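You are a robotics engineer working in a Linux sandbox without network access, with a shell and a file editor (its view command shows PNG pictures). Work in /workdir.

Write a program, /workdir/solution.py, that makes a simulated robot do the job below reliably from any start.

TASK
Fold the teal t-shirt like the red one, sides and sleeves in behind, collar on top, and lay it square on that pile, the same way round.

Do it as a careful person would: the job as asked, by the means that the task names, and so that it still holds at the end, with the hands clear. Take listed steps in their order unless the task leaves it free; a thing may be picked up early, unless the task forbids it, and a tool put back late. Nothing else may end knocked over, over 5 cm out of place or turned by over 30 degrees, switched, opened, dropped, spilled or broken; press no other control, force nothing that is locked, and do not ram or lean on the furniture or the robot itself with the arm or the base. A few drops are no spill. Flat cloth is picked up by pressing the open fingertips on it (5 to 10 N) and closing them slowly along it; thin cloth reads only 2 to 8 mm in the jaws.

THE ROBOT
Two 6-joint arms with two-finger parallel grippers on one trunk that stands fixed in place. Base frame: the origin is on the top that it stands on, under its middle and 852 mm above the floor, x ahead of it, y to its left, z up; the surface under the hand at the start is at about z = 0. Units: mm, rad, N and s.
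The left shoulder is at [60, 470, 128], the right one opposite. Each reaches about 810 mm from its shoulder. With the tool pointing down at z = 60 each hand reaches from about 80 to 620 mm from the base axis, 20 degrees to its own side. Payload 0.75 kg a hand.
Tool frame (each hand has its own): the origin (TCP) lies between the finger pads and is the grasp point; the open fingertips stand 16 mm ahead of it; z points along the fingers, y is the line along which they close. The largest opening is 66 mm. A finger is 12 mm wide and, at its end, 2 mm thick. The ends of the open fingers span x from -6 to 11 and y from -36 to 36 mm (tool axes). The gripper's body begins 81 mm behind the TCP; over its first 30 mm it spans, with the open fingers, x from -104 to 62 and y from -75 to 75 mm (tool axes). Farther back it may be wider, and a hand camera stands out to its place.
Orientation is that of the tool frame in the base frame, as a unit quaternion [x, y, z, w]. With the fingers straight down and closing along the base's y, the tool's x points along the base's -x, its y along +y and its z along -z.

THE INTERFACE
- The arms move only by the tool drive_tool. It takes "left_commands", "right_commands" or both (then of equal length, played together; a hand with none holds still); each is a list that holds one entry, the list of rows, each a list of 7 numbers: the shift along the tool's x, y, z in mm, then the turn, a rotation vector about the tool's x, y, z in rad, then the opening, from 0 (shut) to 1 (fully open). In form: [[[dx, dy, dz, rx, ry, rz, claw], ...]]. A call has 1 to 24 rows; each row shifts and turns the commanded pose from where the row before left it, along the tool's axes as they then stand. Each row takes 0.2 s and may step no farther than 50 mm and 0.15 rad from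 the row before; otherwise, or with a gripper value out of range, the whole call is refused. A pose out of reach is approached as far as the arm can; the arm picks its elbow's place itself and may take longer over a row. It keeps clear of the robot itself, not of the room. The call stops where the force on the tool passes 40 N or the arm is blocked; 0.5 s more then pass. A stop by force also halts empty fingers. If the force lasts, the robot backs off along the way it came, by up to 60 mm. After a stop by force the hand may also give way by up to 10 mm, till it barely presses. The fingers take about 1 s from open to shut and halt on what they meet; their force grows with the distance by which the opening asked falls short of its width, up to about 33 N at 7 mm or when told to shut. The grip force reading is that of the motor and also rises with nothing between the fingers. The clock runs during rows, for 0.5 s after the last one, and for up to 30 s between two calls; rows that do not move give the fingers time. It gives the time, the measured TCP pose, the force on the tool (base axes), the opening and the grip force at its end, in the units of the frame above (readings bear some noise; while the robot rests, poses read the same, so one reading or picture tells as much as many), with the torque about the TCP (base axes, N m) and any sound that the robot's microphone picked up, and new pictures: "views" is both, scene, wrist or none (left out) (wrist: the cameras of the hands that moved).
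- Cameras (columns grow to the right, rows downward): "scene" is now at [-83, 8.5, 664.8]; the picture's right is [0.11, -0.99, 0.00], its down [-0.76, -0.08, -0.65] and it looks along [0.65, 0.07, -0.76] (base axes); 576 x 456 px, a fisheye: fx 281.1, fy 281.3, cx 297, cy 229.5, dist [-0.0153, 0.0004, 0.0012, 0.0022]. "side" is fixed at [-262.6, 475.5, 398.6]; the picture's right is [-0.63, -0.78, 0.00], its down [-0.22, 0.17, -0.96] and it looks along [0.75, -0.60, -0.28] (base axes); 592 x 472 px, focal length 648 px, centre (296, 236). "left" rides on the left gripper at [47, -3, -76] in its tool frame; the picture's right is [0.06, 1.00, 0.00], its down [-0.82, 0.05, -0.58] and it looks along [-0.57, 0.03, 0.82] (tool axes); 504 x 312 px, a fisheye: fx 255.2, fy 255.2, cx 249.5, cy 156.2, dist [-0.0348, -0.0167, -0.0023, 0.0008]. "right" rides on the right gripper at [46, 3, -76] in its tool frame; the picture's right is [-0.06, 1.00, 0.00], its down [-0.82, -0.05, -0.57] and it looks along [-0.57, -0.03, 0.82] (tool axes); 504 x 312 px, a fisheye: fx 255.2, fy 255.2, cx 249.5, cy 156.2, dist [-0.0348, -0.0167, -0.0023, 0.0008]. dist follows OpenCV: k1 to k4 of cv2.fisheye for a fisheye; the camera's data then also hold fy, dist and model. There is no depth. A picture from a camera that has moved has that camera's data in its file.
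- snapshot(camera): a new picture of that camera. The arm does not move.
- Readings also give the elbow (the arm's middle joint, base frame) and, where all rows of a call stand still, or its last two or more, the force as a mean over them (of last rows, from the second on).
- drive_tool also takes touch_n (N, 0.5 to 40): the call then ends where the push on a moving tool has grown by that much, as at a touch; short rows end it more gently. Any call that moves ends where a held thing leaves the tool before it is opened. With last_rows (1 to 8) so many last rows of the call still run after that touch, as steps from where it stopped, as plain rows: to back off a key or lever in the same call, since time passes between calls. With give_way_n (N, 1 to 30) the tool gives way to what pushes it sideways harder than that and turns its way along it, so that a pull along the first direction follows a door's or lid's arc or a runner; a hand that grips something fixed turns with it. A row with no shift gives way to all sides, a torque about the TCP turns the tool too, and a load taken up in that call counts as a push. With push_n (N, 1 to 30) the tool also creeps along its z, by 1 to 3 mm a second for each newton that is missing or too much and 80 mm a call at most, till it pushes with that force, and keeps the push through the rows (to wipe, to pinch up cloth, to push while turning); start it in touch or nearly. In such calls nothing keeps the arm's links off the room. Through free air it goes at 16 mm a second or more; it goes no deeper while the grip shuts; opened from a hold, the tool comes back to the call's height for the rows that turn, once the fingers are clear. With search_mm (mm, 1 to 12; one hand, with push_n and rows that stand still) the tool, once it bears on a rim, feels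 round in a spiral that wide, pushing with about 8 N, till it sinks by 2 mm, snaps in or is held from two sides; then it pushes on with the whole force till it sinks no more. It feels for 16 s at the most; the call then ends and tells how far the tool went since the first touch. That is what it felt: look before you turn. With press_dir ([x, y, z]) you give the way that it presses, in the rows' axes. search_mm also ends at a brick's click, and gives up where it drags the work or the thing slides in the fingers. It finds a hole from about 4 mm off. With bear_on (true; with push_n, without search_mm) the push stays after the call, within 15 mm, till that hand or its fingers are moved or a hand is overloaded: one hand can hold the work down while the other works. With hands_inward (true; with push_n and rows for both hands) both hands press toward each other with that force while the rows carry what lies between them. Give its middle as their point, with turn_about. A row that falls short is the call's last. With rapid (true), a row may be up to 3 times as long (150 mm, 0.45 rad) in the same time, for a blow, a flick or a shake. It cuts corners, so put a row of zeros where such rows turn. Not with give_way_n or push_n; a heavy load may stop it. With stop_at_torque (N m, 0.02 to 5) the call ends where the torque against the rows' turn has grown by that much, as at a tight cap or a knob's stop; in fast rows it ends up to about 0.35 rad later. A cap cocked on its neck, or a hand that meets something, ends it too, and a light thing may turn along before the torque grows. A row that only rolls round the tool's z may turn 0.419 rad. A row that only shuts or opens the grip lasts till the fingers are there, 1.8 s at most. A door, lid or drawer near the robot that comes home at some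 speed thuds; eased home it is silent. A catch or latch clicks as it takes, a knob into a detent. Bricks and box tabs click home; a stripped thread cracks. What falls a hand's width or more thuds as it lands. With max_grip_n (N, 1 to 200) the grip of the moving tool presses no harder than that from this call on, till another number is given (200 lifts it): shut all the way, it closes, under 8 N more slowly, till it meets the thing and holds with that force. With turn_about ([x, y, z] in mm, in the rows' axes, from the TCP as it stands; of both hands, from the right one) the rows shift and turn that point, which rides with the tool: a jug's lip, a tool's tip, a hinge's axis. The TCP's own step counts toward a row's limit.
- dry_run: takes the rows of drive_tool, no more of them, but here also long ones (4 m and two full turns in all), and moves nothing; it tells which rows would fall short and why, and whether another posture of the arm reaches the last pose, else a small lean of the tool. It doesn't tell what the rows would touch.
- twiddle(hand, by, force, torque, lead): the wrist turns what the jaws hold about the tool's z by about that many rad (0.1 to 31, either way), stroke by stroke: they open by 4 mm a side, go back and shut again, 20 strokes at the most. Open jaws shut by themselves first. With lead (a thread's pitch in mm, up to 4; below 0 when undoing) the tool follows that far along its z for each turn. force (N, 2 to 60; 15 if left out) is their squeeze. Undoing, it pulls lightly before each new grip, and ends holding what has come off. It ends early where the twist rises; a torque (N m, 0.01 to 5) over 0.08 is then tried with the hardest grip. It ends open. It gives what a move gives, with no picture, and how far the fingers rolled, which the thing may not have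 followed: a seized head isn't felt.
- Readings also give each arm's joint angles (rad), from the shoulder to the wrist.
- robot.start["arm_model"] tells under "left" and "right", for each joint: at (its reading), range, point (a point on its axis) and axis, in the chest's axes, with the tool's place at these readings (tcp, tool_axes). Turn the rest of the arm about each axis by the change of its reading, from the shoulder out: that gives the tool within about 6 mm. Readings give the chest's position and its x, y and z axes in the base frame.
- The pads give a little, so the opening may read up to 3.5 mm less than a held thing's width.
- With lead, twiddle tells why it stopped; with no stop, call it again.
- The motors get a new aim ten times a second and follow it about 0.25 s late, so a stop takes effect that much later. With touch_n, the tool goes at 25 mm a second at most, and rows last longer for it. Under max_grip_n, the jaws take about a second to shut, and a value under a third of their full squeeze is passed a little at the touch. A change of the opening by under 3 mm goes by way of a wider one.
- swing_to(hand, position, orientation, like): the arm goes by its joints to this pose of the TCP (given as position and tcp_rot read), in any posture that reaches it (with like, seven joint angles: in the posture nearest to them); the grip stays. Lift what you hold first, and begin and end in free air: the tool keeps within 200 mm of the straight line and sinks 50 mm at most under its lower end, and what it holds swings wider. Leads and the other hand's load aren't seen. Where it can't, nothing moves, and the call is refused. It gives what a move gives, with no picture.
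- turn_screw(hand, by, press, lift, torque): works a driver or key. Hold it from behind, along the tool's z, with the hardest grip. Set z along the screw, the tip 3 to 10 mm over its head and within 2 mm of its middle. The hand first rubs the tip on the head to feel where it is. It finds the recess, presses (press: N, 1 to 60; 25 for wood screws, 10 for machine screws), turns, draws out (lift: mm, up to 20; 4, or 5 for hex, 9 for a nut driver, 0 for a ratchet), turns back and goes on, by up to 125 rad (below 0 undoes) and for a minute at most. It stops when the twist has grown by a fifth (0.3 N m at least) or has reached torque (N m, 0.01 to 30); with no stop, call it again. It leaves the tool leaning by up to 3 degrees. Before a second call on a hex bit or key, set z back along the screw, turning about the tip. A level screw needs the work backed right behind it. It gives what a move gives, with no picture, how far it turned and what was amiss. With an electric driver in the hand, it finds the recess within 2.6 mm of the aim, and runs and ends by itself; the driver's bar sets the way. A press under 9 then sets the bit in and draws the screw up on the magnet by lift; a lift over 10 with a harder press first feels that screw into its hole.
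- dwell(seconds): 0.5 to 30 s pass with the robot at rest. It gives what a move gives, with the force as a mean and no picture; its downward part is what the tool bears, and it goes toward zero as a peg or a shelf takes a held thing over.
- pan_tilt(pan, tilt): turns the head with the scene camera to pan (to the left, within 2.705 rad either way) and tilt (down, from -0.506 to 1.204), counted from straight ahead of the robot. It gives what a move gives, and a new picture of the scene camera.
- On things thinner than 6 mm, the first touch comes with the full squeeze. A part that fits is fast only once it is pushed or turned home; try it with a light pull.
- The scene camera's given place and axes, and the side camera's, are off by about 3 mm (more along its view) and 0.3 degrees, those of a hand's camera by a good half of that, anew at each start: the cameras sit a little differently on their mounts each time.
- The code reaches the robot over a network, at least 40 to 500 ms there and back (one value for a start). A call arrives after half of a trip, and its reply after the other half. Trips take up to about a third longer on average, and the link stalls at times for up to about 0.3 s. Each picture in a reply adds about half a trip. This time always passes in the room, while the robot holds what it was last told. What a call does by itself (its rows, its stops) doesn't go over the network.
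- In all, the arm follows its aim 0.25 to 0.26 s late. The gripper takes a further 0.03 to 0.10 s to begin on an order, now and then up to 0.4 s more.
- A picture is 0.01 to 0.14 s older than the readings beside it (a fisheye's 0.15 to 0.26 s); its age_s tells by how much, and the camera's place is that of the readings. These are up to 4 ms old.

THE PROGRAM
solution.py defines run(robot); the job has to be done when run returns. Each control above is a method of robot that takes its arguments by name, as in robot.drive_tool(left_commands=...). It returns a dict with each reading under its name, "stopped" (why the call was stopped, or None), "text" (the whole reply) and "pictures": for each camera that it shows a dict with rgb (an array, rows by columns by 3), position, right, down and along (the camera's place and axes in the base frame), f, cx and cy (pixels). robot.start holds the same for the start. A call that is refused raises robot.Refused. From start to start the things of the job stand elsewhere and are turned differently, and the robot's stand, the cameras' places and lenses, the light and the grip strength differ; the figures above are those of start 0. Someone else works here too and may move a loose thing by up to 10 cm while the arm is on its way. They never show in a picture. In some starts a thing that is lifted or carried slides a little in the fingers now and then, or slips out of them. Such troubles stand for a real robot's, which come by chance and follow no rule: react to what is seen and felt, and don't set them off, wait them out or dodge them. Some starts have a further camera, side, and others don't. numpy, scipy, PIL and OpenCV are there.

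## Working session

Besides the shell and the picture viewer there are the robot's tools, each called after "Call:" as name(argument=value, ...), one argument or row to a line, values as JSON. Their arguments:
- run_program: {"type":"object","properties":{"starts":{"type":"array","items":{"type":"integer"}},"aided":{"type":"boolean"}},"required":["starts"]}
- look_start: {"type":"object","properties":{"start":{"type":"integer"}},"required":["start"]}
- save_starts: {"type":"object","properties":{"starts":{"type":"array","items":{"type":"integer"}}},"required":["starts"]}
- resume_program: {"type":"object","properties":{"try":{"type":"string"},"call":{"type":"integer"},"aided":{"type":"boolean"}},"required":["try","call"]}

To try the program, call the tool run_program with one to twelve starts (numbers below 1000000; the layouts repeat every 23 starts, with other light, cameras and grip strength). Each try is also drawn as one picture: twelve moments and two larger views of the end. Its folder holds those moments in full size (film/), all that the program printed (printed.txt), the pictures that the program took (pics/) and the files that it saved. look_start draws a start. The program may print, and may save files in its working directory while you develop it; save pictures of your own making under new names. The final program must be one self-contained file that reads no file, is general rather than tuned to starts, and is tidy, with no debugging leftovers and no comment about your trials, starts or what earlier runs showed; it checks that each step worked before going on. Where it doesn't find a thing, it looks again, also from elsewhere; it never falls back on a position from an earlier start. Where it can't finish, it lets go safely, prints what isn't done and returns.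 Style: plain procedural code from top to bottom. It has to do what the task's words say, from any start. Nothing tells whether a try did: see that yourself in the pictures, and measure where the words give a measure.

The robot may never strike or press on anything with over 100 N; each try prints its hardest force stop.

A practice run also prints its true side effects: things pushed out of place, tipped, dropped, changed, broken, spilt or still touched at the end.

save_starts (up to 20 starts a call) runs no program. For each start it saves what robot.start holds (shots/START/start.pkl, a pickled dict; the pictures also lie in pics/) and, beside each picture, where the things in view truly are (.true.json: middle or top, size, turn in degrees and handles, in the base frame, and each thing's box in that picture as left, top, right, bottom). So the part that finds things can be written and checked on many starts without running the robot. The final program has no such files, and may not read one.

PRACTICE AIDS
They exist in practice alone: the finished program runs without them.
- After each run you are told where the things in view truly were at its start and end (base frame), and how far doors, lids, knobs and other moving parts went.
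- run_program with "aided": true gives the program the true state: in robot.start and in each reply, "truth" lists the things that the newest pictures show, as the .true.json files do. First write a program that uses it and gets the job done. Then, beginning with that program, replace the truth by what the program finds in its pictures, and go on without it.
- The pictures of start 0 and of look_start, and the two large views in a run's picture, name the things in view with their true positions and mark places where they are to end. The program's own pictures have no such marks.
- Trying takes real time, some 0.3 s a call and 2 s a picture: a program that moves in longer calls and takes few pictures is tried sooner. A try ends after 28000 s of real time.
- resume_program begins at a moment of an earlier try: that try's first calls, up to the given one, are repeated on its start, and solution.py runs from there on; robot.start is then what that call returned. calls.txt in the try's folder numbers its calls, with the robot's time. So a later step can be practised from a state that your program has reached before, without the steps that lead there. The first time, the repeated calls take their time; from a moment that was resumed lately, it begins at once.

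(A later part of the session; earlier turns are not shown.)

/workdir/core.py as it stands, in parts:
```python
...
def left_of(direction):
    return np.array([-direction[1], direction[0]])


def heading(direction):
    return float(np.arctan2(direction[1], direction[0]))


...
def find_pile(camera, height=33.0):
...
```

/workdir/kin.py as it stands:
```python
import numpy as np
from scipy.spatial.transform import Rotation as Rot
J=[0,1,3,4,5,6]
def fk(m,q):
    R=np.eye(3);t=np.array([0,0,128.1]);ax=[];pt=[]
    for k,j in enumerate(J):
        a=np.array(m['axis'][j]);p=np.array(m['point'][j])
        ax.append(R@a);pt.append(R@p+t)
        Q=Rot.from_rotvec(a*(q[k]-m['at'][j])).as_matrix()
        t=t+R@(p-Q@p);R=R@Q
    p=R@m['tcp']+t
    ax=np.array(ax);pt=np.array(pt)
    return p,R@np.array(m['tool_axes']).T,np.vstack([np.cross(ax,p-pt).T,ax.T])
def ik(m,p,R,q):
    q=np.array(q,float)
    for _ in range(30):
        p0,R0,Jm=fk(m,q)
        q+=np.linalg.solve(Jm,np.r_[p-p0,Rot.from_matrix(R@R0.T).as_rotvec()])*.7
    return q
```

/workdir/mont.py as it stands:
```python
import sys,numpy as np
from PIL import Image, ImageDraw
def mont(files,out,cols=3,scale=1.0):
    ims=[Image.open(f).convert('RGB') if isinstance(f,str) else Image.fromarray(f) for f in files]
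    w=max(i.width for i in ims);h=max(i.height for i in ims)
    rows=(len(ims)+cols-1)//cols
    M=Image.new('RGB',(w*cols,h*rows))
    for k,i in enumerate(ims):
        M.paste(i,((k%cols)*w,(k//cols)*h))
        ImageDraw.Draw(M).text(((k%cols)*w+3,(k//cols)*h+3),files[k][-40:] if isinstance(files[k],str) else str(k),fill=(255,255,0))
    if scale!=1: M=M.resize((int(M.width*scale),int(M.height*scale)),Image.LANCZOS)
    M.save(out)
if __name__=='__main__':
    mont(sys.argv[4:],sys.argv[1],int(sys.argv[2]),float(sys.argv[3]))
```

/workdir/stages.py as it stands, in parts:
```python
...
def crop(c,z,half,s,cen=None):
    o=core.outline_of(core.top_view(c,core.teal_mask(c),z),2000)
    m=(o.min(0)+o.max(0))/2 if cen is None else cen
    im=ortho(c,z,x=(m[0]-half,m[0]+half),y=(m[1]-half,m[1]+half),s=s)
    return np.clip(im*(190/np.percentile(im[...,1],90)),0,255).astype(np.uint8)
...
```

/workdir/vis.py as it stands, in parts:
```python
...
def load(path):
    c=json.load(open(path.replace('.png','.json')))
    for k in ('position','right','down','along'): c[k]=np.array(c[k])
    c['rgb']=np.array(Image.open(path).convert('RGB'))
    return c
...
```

View /workdir/m1.png

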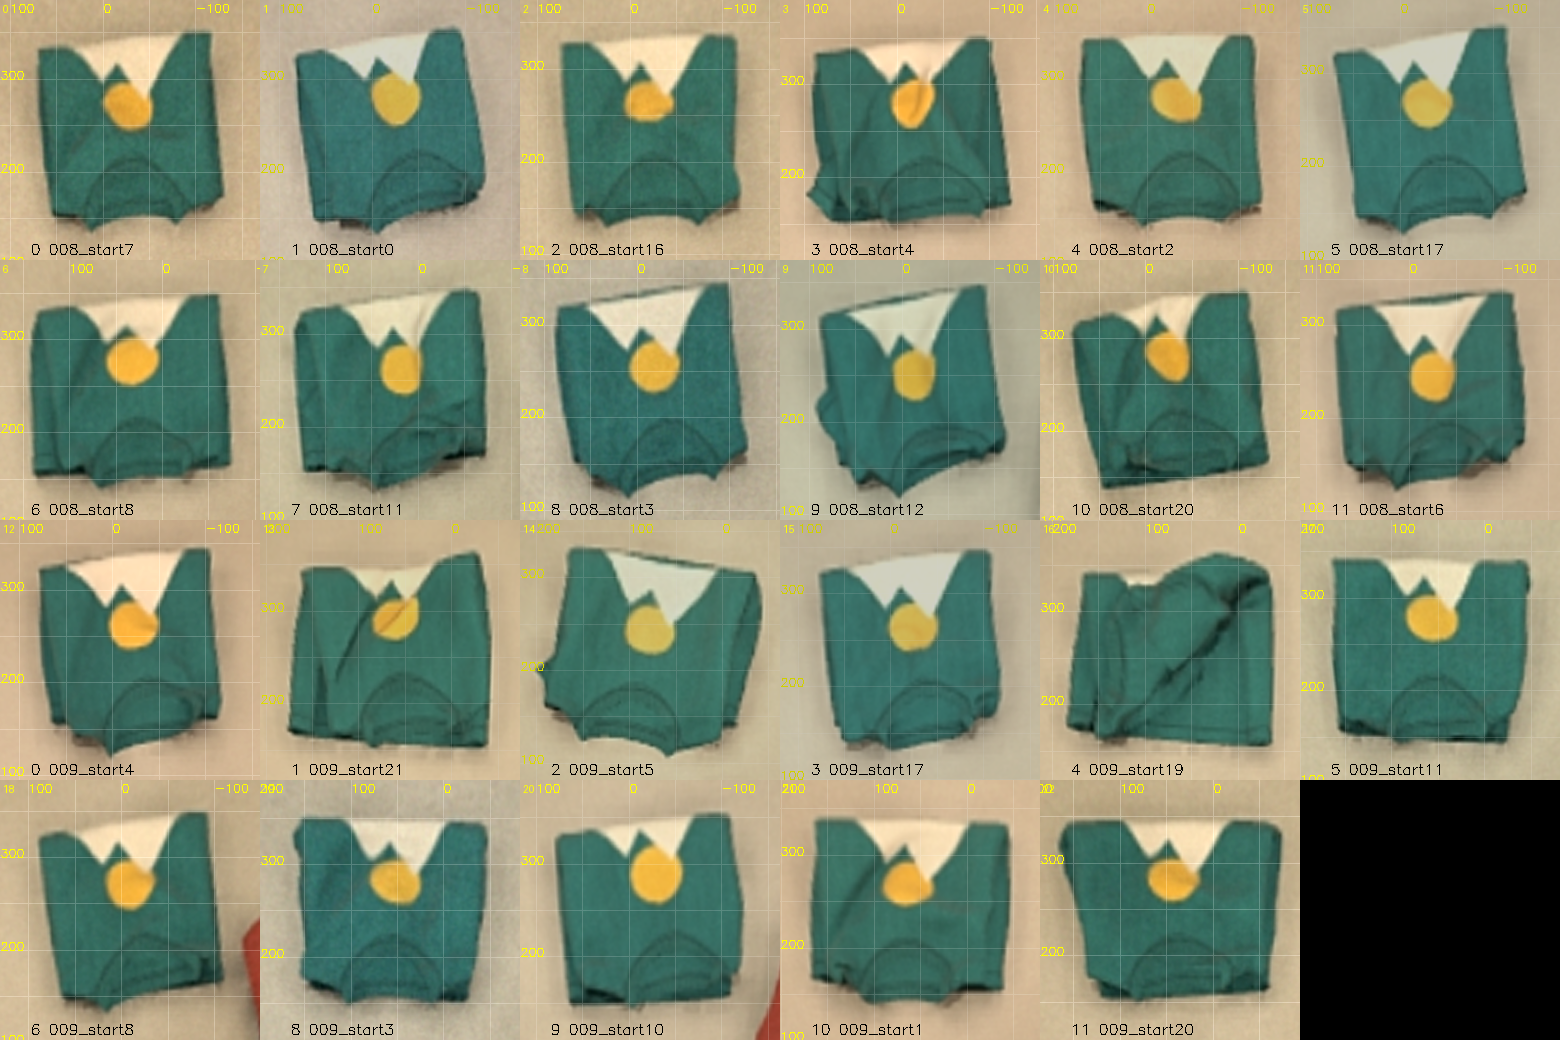

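```bash
cd /workdir && for s in 4 17 10 8 20 3; do ls runs/009_start$s/pics | tr '\n' ' '; echo; done; grep -E "collar" runs/009_start{4,17,10,8}/log.txt | cut -c1-200
```

```text
000_left.json 000_left.png 000_right.json 000_right.png 000_scene.json 000_scene.png 000_side.json 000_side.png 001_scene.json 001_scene.png 002_scene.json 002_scene.png 003_left.json 003_left.png 003_right.json 003_right.png 004_left.json 004_left.png 004_right.json 004_right.png 006_left.json 006_left.png 006_right.json 006_right.png 008_left.json 008_left.png 008_right.json 008_right.png 009_left.json 009_left.png 009_right.json 009_right.png 011_scene.json 011_scene.png 017_scene.json 017_scene.png 026_scene.json 026_scene.png 032_scene.json 032_scene.png 041_scene.json 041_scene.png 047_left.json 047_left.png 047_right.json 047_right.png 048_left.json 048_left.png 048_right.json 048_right.png 050_side.json 050_side.png 052_scene.json 052_scene.png 053_side.json 053_side.png 060_scene.json 060_scene.png 061_side.json 061_side.png 067_scene.json 067_scene.png 068_scene.json 068_scene.png 070_scene.json 070_scene.png 071_side.json 071_side.png 072_right.json 072_right.png 
000_left.json 000_left.png 000_right.json 000_right.png 000_scene.json 000_scene.png 000_side.json 000_side.png 001_scene.json 001_scene.png 002_scene.json 002_scene.png 003_left.json 003_left.png 003_right.json 003_right.png 004_left.json 004_left.png 004_right.json 004_right.png 006_left.json 006_left.png 006_right.json 006_right.png 008_left.json 008_left.png 008_right.json 008_right.png 009_left.json 009_left.png 009_right.json 009_right.png 011_scene.json 011_scene.png 020_scene.json 020_scene.png 027_scene.json 027_scene.png 036_scene.json 036_scene.png 042_left.json 042_left.png 042_right.json 042_right.png 044_left.json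 044_left.png 044_right.json 044_right.png 046_side.json 046_side.png 048_scene.json 048_scene.png 049_side.json 049_side.png 056_scene.json 056_scene.png 057_side.json 057_side.png 063_scene.json 063_scene.png 064_scene.json 064_scene.png 066_scene.json 066_scene.png 067_side.json 067_side.png 068_right.json 068_right.png 
000_left.json 000_left.png 000_right.json 000_right.png 000_scene.json 000_scene.png 000_side.json 000_side.png 001_scene.json 001_scene.png 002_scene.json 002_scene.png 003_left.json 003_left.png 003_right.json 003_right.png 004_left.json 004_left.png 004_right.json 004_right.png 006_left.json 006_left.png 006_right.json 006_right.png 008_left.json 008_left.png 008_right.json 008_right.png 010_left.json 010_left.png 010_right.json 010_right.png 011_scene.json 011_scene.png 017_scene.json 017_scene.png 026_scene.json 026_scene.png 033_scene.json 033_scene.png 042_scene.json 042_scene.png 048_left.json 048_left.png 048_right.json 048_right.png 049_left.json 049_left.png 049_right.json 049_right.png 051_side.json 051_side.png 053_scene.json 053_scene.png 054_side.json 054_side.png 062_scene.json 062_scene.png 063_side.json 063_side.png 069_scene.json 069_scene.png 070_scene.json 070_scene.png 072_scene.json 072_scene.png 073_side.json 073_side.png 074_right.json 074_right.png 
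000_left.json 000_left.png 000_right.json 000_right.png 000_scene.json 000_scene.png 000_side.json 000_side.png 001_scene.json 001_scene.png 002_scene.json 002_scene.png 003_left.json 003_left.png 003_right.json 003_right.png 004_left.json 004_left.png 004_right.json 004_right.png 006_left.json 006_left.png 006_right.json 006_right.png 008_left.json 008_left.png 008_right.json 008_right.png 009_left.json 009_left.png 009_right.json 009_right.png 011_scene.json 011_scene.png 020_scene.json 020_scene.png 026_scene.json 026_scene.png 035_scene.json 035_scene.png 041_left.json 041_left.png 041_right.json 041_right.png 043_left.json 043_left.png 043_right.json 043_right.png 045_side.json 045_side.png 047_scene.json 047_scene.png 048_side.json 048_side.png 055_scene.json 055_scene.png 056_side.json 056_side.png 062_scene.json 062_scene.png 063_scene.json 063_scene.png 065_scene.json 065_scene.png 066_side.json 066_side.png 067_right.json 067_right.png 
000_left.json 000_left.png 000_right.json 000_right.png 000_scene.json 000_scene.png 000_side.json 000_side.png 001_scene.json 001_scene.png 002_scene.json 002_scene.png 003_left.json 003_left.png 003_right.json 003_right.png 004_left.json 004_left.png 004_right.json 004_right.png 006_left.json 006_left.png 006_right.json 006_right.png 008_left.json 008_left.png 008_right.json 008_right.png 010_left.json 010_left.png 010_right.json 010_right.png 011_scene.json 011_scene.png 017_scene.json 017_scene.png 026_scene.json 026_scene.png 035_scene.json 035_scene.png 045_scene.json 045_scene.png 054_scene.json 054_scene.png 060_left.json 060_left.png 060_right.json 060_right.png 061_left.json 061_left.png 061_right.json 061_right.png 063_side.json 063_side.png 065_scene.json 065_scene.png 066_side.json 066_side.png 072_scene.json 072_scene.png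 073_side.json 073_side.png 080_scene.json 080_scene.png 081_scene.json 081_scene.png 
000_left.json 000_left.png 000_right.json 000_right.png 000_scene.json 000_scene.png 000_side.json 000_side.png 001_scene.json 001_scene.png 002_scene.json 002_scene.png 003_left.json 003_left.png 003_right.json 003_right.png 004_left.json 004_left.png 004_right.json 004_right.png 006_left.json 006_left.png 006_right.json 006_right.png 007_left.json 007_left.png 007_right.json 007_right.png 009_left.json 009_left.png 009_right.json 009_right.png 010_scene.json 010_scene.png 016_scene.json 016_scene.png 025_scene.json 025_scene.png 034_scene.json 034_scene.png 043_scene.json 043_scene.png 052_scene.json 052_scene.png 058_left.json 058_left.png 058_right.json 058_right.png 059_left.json 059_left.png 059_right.json 059_right.png 061_side.json 061_side.png 063_scene.json 063_scene.png 064_side.json 064_side.png 070_scene.json 070_scene.png 071_side.json 071_side.png 077_scene.json 077_scene.png 078_scene.json 078_scene.png 080_scene.json 080_scene.png 081_side.json 081_side.png 082_right.json 082_right.png 
runs/009_start4/log.txt:108 collar_fold/pinch | l [477  68  90] e[-1  0  3] F[-17  12  -1] w37.7 | r [492 -66  90] e[-3 -3 -2] F[-22 -13  -4] w38.2 
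runs/009_start4/log.txt:110 collar_fold/pinch | l [477  68  30] e[ 1 -2  7] F[ 2 -2  6] w37.7 | r [492 -66  30] e[ 0 -1  5] F[1 0 5] w38.2 
runs/009_start4/log.txt:112 collar_fold/pinch | l [477  68  -2] e[-1  0  7] F[ 4  0 17] w36.6 | r [492 -66  -2] e[ 1 -1  8] F[-11  -9  17] w36.7 
runs/009_start4/log.txt:114 collar_fold/pinch | l [460  66  -1] e[7 0 6] F[17 -9 14] w4.1 | r [475 -68   0] e[7 0 7] F[12  6 13] w3.4 
runs/009_start4/log.txt:116 run/collar_fold | l [505  71  14] e[-1 -2  5] F[-19  12   0] w3.9 | r [520 -63  14] e[-3  1  1] F[-23 -12   1] w3.3 
runs/009_start4/log.txt:122 run/collar_fold | l [180  34  22] e[ 3 -3 10] F[ 2 -1  6] w3.7 | r [ 195 -100   22] e[3 5 8] F[3 1 6] w3.3 
runs/009_start4/log.txt:125 run/collar_fold | l [142  30  80] e[ 1  3 -6] F[  2  -1 -10] w23.9 | r [ 157 -104   80] e[ 0 -3 -6] F[  0   0 -10] w24.2 
runs/009_start17/log.txt:101 collar_fold/pinch | l [481  62  90] e[2 3 1] F[-19  14  -3] w44.1 | r [492 -61  90] e[-1 -2  5] F[-20 -14  -3] w44.1 
runs/009_start17/log.txt:103 collar_fold/pinch | l [481  62  30] e[3 1 4] F[ 3 -3  6] w44.1 | r [492 -61  30] e[-1 -1  7] F[-10  -8   2] w44.1 
runs/009_start17/log.txt:105 collar_fold/pinch | l [481  62  -2] e[2 3 7] F[ 5 -3 18] w42.9 | r [492 -61  -2] e[ 0 -3  7] F[-8 -7 12] w43.3 
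runs/009_start17/log.txt:108 collar_fold/pinch | l [461  60  -1] e[9 3 6] F[ 17 -10  14] w3.8 | r [472 -63  -1] e[ 7 -3  6] F[20 12 12] w7.2 
runs/009_start17/log.txt:110 run/collar_fold | l [504  65  14] e[-1  1  2] F[-16   9   2] w3.4 | r [515 -59  14] e[-2  0  3] F[-20 -13   0] w3.4 
runs/009_start17/log.txt:116 run/collar_fold | l [183  29  22] e[4 0 5] F[ 2 -2  7] w3.4 | r [200 -94  22] e[2 4 8] F[3 2 6] w3.4 
runs/009_start17/log.txt:120 run/collar_fold | l [146  25  80] e[ 2  6 -9] F[ 1  0 -8] w23.9 | r [162 -98  80] e[ 1 -4 -4] F[ 1 -1 -9] w24.3 
runs/009_start10/log.txt:121 collar_fold/pinch | l [491  65  90] e[2 4 2] F[-17  13  -4] w38.8 | r [510 -56  90] e[ 0 -3  2] F[-20 -12  -4] w38.4 
runs/009_start10/log.txt:123 collar_fold/pinch | l [491  65  30] e[ 4 -1  7] F[ 4 -2  6] w38.8 | r [510 -56  30] e[0 0 5] F[-24 -15  -2] w38.4 
runs/009_start10/log.txt:125 collar_fold/pinch | l [491  65  -2] e[ 3  2 10] F[-2  3 18] w36.9 | r [510 -56  -2] e[ 1 -2  6] F[16  8 16] w37.2 
runs/009_start10/log.txt:128 collar_fold/pinch | l [474  63   2] e[9 3 6] F[ 18 -10  13] w5.6 | r [493 -58  -2] e[ 5 -2  6] F[16  9 11] w5.0 
runs/009_start10/log.txt:130 run/collar_fold | l [508  67  14] e[-1 -1  3] F[-20  12   0] w2.8 | r [527 -54  14] e[-5  0  3] F[-21 -12   1] w1.9 
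runs/009_start10/log.txt:136 run/collar_fold | l [179  27  22] e[ 6 -1  6] F[ 0 -3  5] w2.5 | r [190 -95  22] e[1 2 9] F[2 2 7] w1.9 
runs/009_start10/log.txt:140 run/collar_fold | l [141  22  80] e[ 4  3 -7] F[ 0  2 -9] w24.2 | r [ 153 -100   80] e[ 0 -2 -4] F[  2   0 -10] w24.2 
runs/009_start8/log.txt:96 collar_fold/pinch | l [485  86  90] e[1 3 3] F[-18  11  -3] w43.6 | r [498 -54  90] e[ 2 -2  6] F[-23 -14  -3] w43.6 
runs/009_start8/log.txt:97 collar_fold/pinch | l [485  86  30] e[3 0 7] F[3 0 5] w43.6 | r [498 -54  30] e[ 0 -1  7] F[-26 -16  -1] w43.6 
runs/009_start8/log.txt:99 collar_fold/pinch | l [485  86  -2] e[ 1  2 11] F[-3  4 18] w41.5 | r [498 -54  -2] e[ 0 -2 12] F[ 6  0 17] w41.5 
runs/009_start8/log.txt:102 collar_fold/pinch | l [465  84   3] e[8 3 5] F[17 -8 12] w7.3 | r [478 -57   4] e[ 6 -1  5] F[22 13 13] w3.4 
runs/009_start8/log.txt:103 run/collar_fold | l [502  88  14] e[-1 -1  3] F[-19  10   1] w3.9 | r [515 -53  14] e[-5  0  4] F[-22 -12   1] w3.0 
runs/009_start8/log.txt:109 run/collar_fold | l [186  55  22] e[ 5 -1  8] F[ 1 -1  6] w3.8 | r [202 -85  22] e[3 3 9] F[2 2 7] w3.0 
runs/009_start8/log.txt:112 run/collar_fold | l [148  51  80] e[ 2  4 -5] F[  1  -1 -10] w24.1 | r [164 -89  80] e[ 0 -3 -4] F[  0   0 -10] w23.6 
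```

```bash
cd /workdir && python3 - <<'E'
from mont import mont
from PIL import Image
import numpy as np
L=[]
for s,a,b,c in ((4,47,48,50),(17,42,44,46),(10,48,49,51),(8,41,43,45)):
    d=f'runs/009_start{s}/pics/'
    L+=[d+f'{a:03d}_right.png',d+f'{b:03d}_right.png',np.array(Image.open(d+f'{c:03d}_side.png').convert('RGB').crop((200,316,452,472)).resize((504,312)))]
mont(L,'m1.png',3)
E
```

```text
(no output)
```

View /workdir/m1.png

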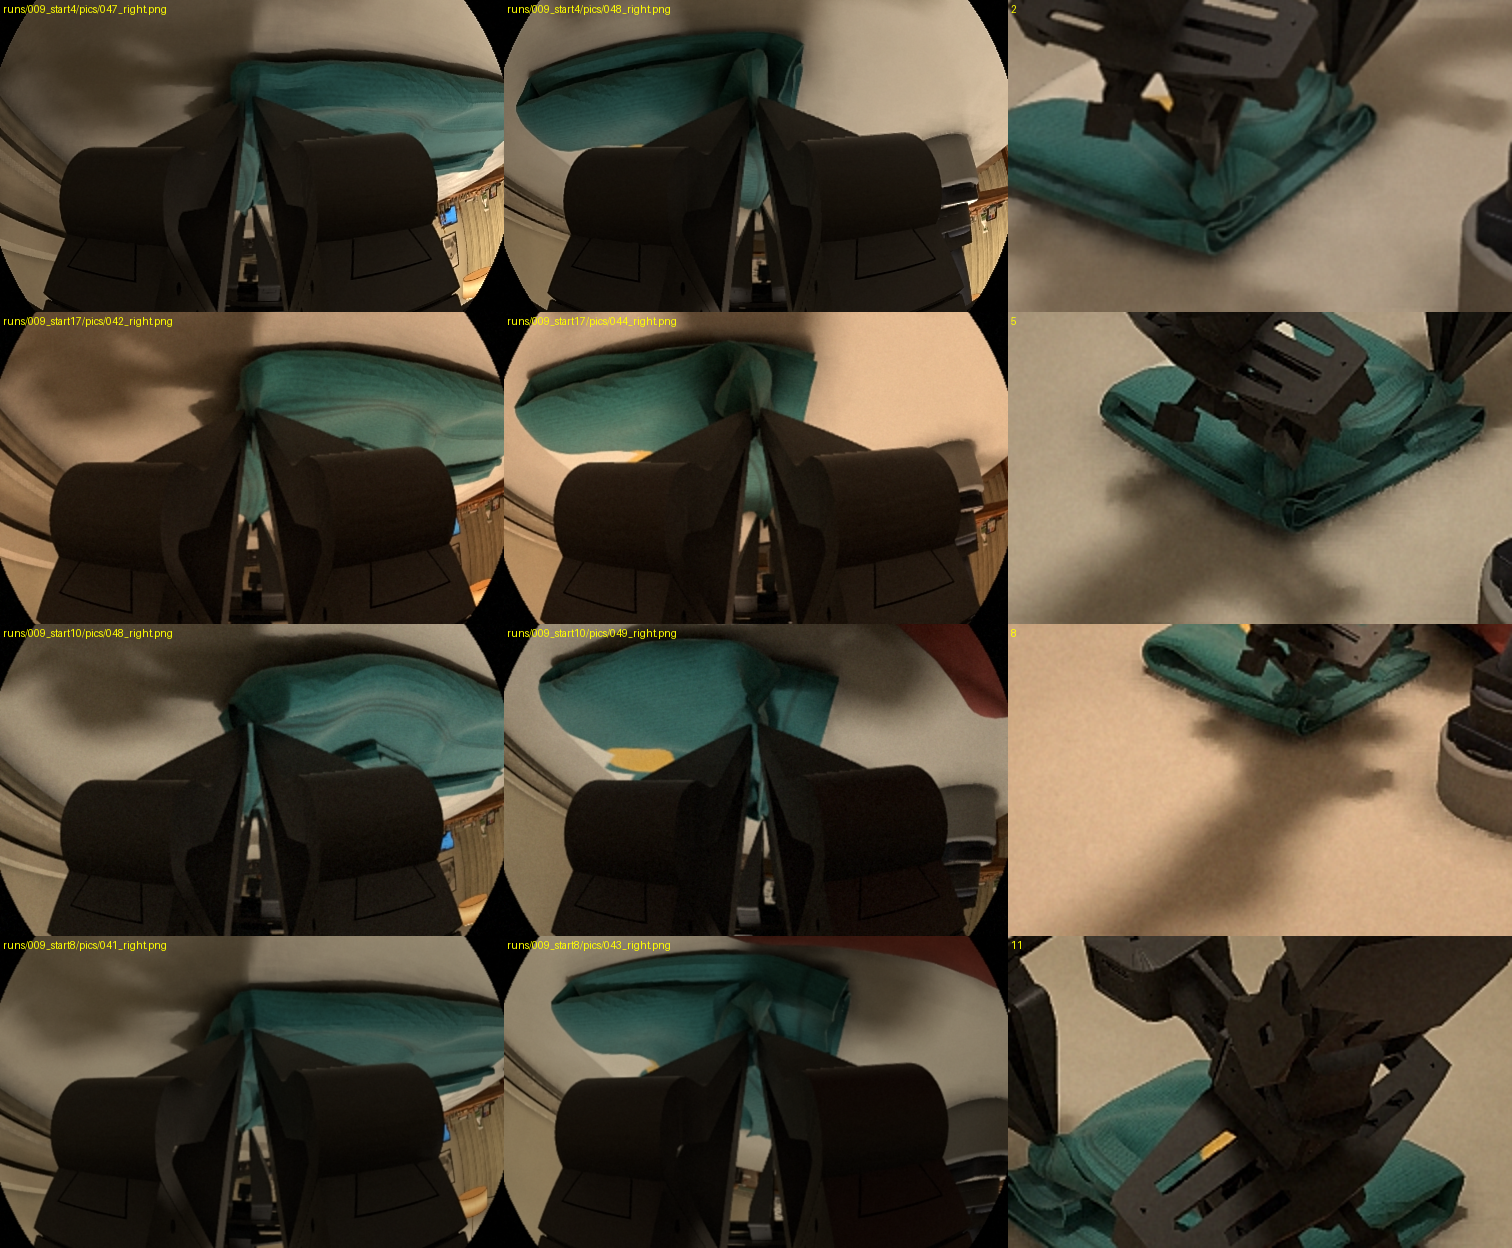

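```bash
cd /workdir && python3 - <<'E'
import pickle,numpy as np
s=pickle.load(open('shots/0/start.pkl','rb'))
for h in ('left','right'):
    m=s['arm_model'][h];print(h,m['range']);print(m['axis']);print(m['point'],m['tcp'])
E
cat fake.py widths.py; cat runs/0*/log.txt | grep -E "^[0-9]+ " | sed 's/.*w[0-9][0-9.]* //' | sed 's/[0-9.]\+/N/g' | cut -c1-150| sort | uniq -c | sort -rn | head; cat runs/009_start19/calls.txt | sed -n 36,50p | cut -c1-200; grep collar runs/009_start19/log.txt | cut -c1-200; ls runs/010_start43
```

```text
left [[-3.05433, 3.05433], [-1.81514, 1.22173], [0.0, 0.0], [0.03491, 3.10669], [-3.05433, 3.05433], [-1.8326, 2.19911], [-3.05433, 3.05433]]
[[0.0, 0.0, -1.0], [0.7548, 0.656, 0.0], [0.0, 0.0, 0.0], [0.7548, 0.656, 0.0], [-0.6409, 0.7374, -0.2132], [0.7549, 0.6558, -0.0008], [0.007, -0.0068, 1.0]]
[[60.0, 470.0, -48.0], [60.0, 470.0, 0.0], [60.0, 470.0, 0.0], [93.3, 431.6, 301.6], [221.5, 284.1, 344.3], [285.6, 210.4, 365.6], [284.9, 211.1, 260.9]] [284.3, 211.8, 165.9]
right [[-3.05433, 3.05433], [-1.81514, 1.22173], [0.0, 0.0], [0.03491, 3.10669], [-3.05433, 3.05433], [-1.8326, 2.19911], [-3.05433, 3.05433]]
[[0.0, 0.0, 1.0], [-0.8161, 0.5779, 0.0], [0.0, 0.0, 0.0], [-0.8161, 0.5779, 0.0], [0.569, 0.8034, 0.1754], [-0.8164, 0.5774, 0.0035], [-0.0103, -0.0086, -0.9999]]
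[[60.0, -470.0, -48.0], [60.0, -470.0, 0.0], [60.0, -470.0, 0.0], [179.4, -301.4, 225.6], [293.2, -140.7, 260.7], [350.1, -60.4, 278.2], [349.0, -61.3, 173.5]] [348.1, -62.1, 78.5]
"""Offline stand-in for the robot: perfect tracking, replays pictures. Catches code errors and joint-limit breaches."""
import pickle,sys,runpy,numpy as np,os
from scipy.spatial.transform import Rotation as Rot
import kin
class Robot:
    class Refused(Exception): pass
    def __init__(s,n):
        s.start=pickle.load(open(f'/workdir/shots/{n}/start.pkl','rb'));s.r=dict(s.start);s.t=0
    def drive_tool(s,views='none',**kw):
        r=dict(s.r)
        for h in ('left','right'):
            if h+'_commands' not in kw: continue
            p=np.array(r[h+'_position']);R=Rot.from_quat(r[h+'_tcp_rot']);q=np.array(r[h+'_joint angles']);m=s.start['arm_model'][h]
            for row in kw[h+'_commands'][0]:
                assert np.linalg.norm(row[:3])<=50 and np.linalg.norm(row[3:6])<=.15,row
                p=p+R.apply(row[:3]);R=R*Rot.from_rotvec(row[3:6])
            n=len(kw[h+'_commands'][0])
            q[kin.J]=s.arms[h]['angles']
            r.update({h+'_position':p,h+'_tcp_rot':R.as_quat(),h+'_width':max(4,row[6]*66)})
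            q[kin.J]=kin.ik(m,p,R.as_matrix(),s.G['_last'][h]);r[h+'_joint angles']=q
            rg=np.array(m['range'])
            if (q<rg[:,0]-1e-6).any() or (q>rg[:,1]+1e-6).any(): print('LIMIT',h,p,q)
        s.t+=n*.2+.7;r['clock']=s.t;s.r=r;return r
    def pan_tilt(s,**k): return s.r
    def snapshot(s,**k): return s.r
if __name__=='__main__':
    os.makedirs('/tmp/f',exist_ok=True);os.chdir('/tmp/f');open('log.txt','w')
    G={};exec(compile(open('/workdir/solution.py').read(),'/workdir/solution.py','exec'),G)
    rf=G['rows_for'];G['_last']={}
    def rows_for(h,p):
        o=rf(h,p);G['_last'][h]=o[1]['angles'];return o
    G['rows_for']=rows_for;G['fit_offsets']=lambda *a:(np.zeros(9),0.2)
    rb=Robot(int(sys.argv[1]));rb.arms=G['arms'];rb.G=G;G['run'](rb);print('time',rb.t)
import sys,re
for d in sys.argv[1:]:
    out=[];last=None
    for l in open(d+'/log.txt'):
        if l.startswith('VAR'): out.append(l.split()[1])
        m=re.match(r'\d+ (\S+)',l)
        if m:
            w=[float(x) for x in re.findall(r' w(-?[\d.]+)',l)]
            if w and max(w)<15 and 'twist' not in m[1]:
                if 'pinch' in m[1]: out.append('| '+m[1][:4])
                out.append('/'.join(map(str,w)))
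    print(d[-7:],*out)
   2523 
     15 stopped in row N (right hand): the force on the tool passed its limit at N N (the readings are from after the stop); the commanded pose is now the mea
      8 stopped in row N (right hand): the arm was blocked (upper arm on something outside); the commanded pose is now the measured one
      5 right hand out of reach, approached as far as the arm can: row N (row N: the arm would meet the robot's body; short by N mm and N rad)
      2 stopped in row N (right hand): the held thing left the tool; the commanded pose is now the measured one
      2 stopped in row N (right hand): the arm was blocked; the commanded pose is now the measured one
      2   SHORT  N: the arm would meet the robot's body; short by N mm and N rad)
      1 stopped in row N (right hand): the force on the tool passed its limit at N N (the readings are from after the stop) (hand on the robot's body); the co
      1 stopped in row N (right hand): the arm was blocked (upper arm on something outside); the commanded pose is now the measured one  SHORT , -N, N]
      1 stopped in row N (right hand): the arm was blocked (arm near the robot's body); the commanded pose is now the measured oneright hand out of reach, app
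36 105.2 s drive_tool
37 106.8 s drive_tool
38 108.8 s drive_tool
39 111.9 s drive_tool
40 114.5 s drive_tool
41 117.6 s drive_tool
42 120.8 s drive_tool
43 122.1 s drive_tool
44 123.9 s drive_tool
45 126.2 s drive_tool
46 127.7 s drive_tool
47 128.7 s drive_tool
48 134.3 s drive_tool
49 137.0 s drive_tool
50 137.2 s snapshot
121 collar_fold/pinch | l [521 106  90] e[-1  3 -1] F[-22  11  -3] w38.8 | r [507 -29  90] e[ 2 -3  3] F[-20 -13  -4] w38.8 
122 collar_fold/pinch | l [521 106  30] e[1 2 1] F[-26  14  -1] w38.8 | r [507 -29  30] e[ 0 -2  5] F[-25 -16  -1] w38.8 
124 collar_fold/pinch | l [521 106  -2] e[2 3 7] F[16 -3 19] w37.2 | r [507 -29  -2] e[ 2 -3 10] F[-5 -5 15] w37.5 
126 collar_fold/pinch | l [504 108  -1] e[7 4 5] F[ 23 -10  14] w3.0 | r [490 -27   2] e[ 8 -5  5] F[23 13 13] w4.0 
128 run/collar_fold | l [525 105  14] e[-3  1  1] F[-22  12   2] w3.0 | r [511 -29  14] e[-3  0  3] F[-20 -13   2] w0.0 
129 run/collar_fold | l [192 138  22] e[331 -31  -7] F[12 -8  1] w2.8 | r [180   3  22] e[329 -33  -6] F[-1 -1  0] w0.0 stopped in row 1 (right hand): the held thing left the tool; the commanded pose 
134 collar_fold/move | l [296 128 134] e[2 1 4] F[ 11 -10   1] w2.8 | r [283  -7 133] e[ 1 -1  5] F[10 16  2] w0.0 
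137 collar_fold/move | l [192 138  22] e[ 3 -1 12] F[ 2 -1  7] w2.8 | r [180   3  22] e[3 2 9] F[2 4 6] w0.0 
140 run/collar_fold | l [155 142  80] e[-1  4 -2] F[ -1   0 -10] w24.5 | r [142   7  80] e[ 1 -3 -2] F[ 0 -2 -9] w24.5 
calls.txt
devlog.pkl
film
film.png
log.txt
pics
printed.txt
s0.pkl
s1.pkl
s2.pkl
s3.pkl
s4.pkl
solution.py
```

```bash
cd /workdir && python3 - <<'E'
import pickle,numpy as np,core,json
from core import *
for n in range(23):
    s=pickle.load(open(f'shots/{n}/start.pkl','rb'))
    p=find_pile(s['pictures']['scene'])
    if p is None: print(n,None);continue
    m,u=p['middle'],p['up']
    g=m+40*u+70*left_of(u);g2=m-75*u+70*left_of(u)
    print(n,m.round(),round(np.degrees(heading(u))),'leftreach',round(np.linalg.norm(g-[60,470])),round(np.linalg.norm(g2-[60,470])),'turn',[round(np.degrees(heading(np.array([x,m[1]+290])-m)-heading(u))-42) for x in (325,460)])
E
grep -h -A5 PATH runs/010_start0/log.txt | cut -c1-600
```

```text
0 [ 212. -265.] 0 leftreach 692 669 turn [27, 7]
1 [ 160. -247.] 5 leftreach 658 653 turn [14, -3]
2 [ 270. -347.] 10 leftreach 778 771 turn [27, 5]
3 [ 289. -286.] -23 leftreach 765 688 turn [64, 40]
4 [ 349. -386.] 39 leftreach 824 868 turn [14, -12]
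5 [ 275. -296.] 36 leftreach 716 762 turn [2, -21]
6 [ 261. -326.] 38 leftreach 740 792 turn [-2, -24]
7 [ 286. -358.] 13 leftreach 792 788 turn [28, 4]
8 [ 154. -220.] 7 leftreach 628 631 turn [10, -6]
9 [ 227. -260.] -3 leftreach 695 664 turn [32, 12]
10 [ 151. -237.] -21 leftreach 674 616 turn [38, 22]
11 [ 184. -214.] 0 leftreach 635 616 turn [22, 4]
12 [ 152. -240.] -9 leftreach 663 630 turn [26, 11]
13 [ 170. -250.] 4 leftreach 663 657 turn [15, -1]
14 [ 137. -232.] -2 leftreach 644 629 turn [17, 2]
15 [ 189. -233.] -16 leftreach 673 620 turn [39, 21]
16 [ 372. -352.] 38 leftreach 800 839 turn [19, -7]
17 [ 360. -315.] 20 leftreach 772 773 turn [35, 9]
18 [ 260. -278.] 11 leftreach 709 703 turn [25, 3]
19 [ 204. -281.] -22 leftreach 731 666 turn [47, 28]
20 [ 272. -400.] -10 leftreach 849 802 turn [48, 25]
21 [ 124. -235.] -9 leftreach 652 624 turn [22, 7]
22 [ 258. -284.] 31 leftreach 702 740 turn [4, -18]
PATH [[337.53, -97.58, 30.0, 1.96], [336.31, -101.47, 89.33, 1.95], [332.38, -108.31, 108.66, 1.94], [327.09, -118.45, 115.0, 1.93], [320.9, -130.29, 115.0, 1.91], [314.3, -142.28, 115.0, 1.9], [307.3, -154.42, 115.0, 1.88], [299.87, -166.67, 115.0, 1.86], [292.0, -179.02, 115.0, 1.84], [283.68, -191.44, 115.0, 1.82], [274.91, -203.91, 115.0, 1.8], [265.67, -216.4, 115.0, 1.78], [255.94, -228.9, 115.0, 1.76], [245.73, -241.36, 115.0, 1.74], [234.33, -254.89, 109.81, 1.72], [221.99, -268.9, 101.84, 1.69], [209.05, -282.76, 93.87, 1.67], [195.49, -296.45, 85.91, 1.64], [181.32, -309.95, 77.94, 1
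168 run2/carry | r [ 292 -179  115] e[ 0  2 -1] F[ 7 10 -3] w7.1 
TRUTH {'name': 'teal t-shirt', 'centre': [297.0, -113.0, 42.0], 'corners': [[350.0, 1.0, 5.0], [203.0, -66.0, 61.0], [279.0, -192.0, 95.0], [410.0, -172.0, 6.0]], 'top_z': 134.0, 'own_corners': [[328.0, -32.0, 5.0], [371.0, -169.0, 6.0], [309.0, -91.0, 6.0], [339.0, -112.0, 14.0]], 'lies_open': 0.25, 'neck': [392.0, -87.0, 2.0]}
170 run2/carry | r [ 234 -255  110] e[0 1 1] F[9 9 1] w7.1 
TRUTH {'name': 'teal t-shirt', 'centre': [256.0, -180.0, 47.0], 'corners': [[312.0, -66.0, 8.0], [158.0, -139.0, 53.0], [228.0, -270.0, 117.0], [359.0, -251.0, 13.0]], 'top_z': 131.0, 'own_corners': [[287.0, -96.0, 5.0], [337.0, -217.0, 14.0], [274.0, -153.0, 12.0], [301.0, -176.0, 28.0]], 'lies_open': 0.26, 'neck': [349.0, -157.0, 2.0]}
172 run2/carry | r [ 151 -336   62] e[2 3 0] F[ 8 10 -3] w7.1 
```

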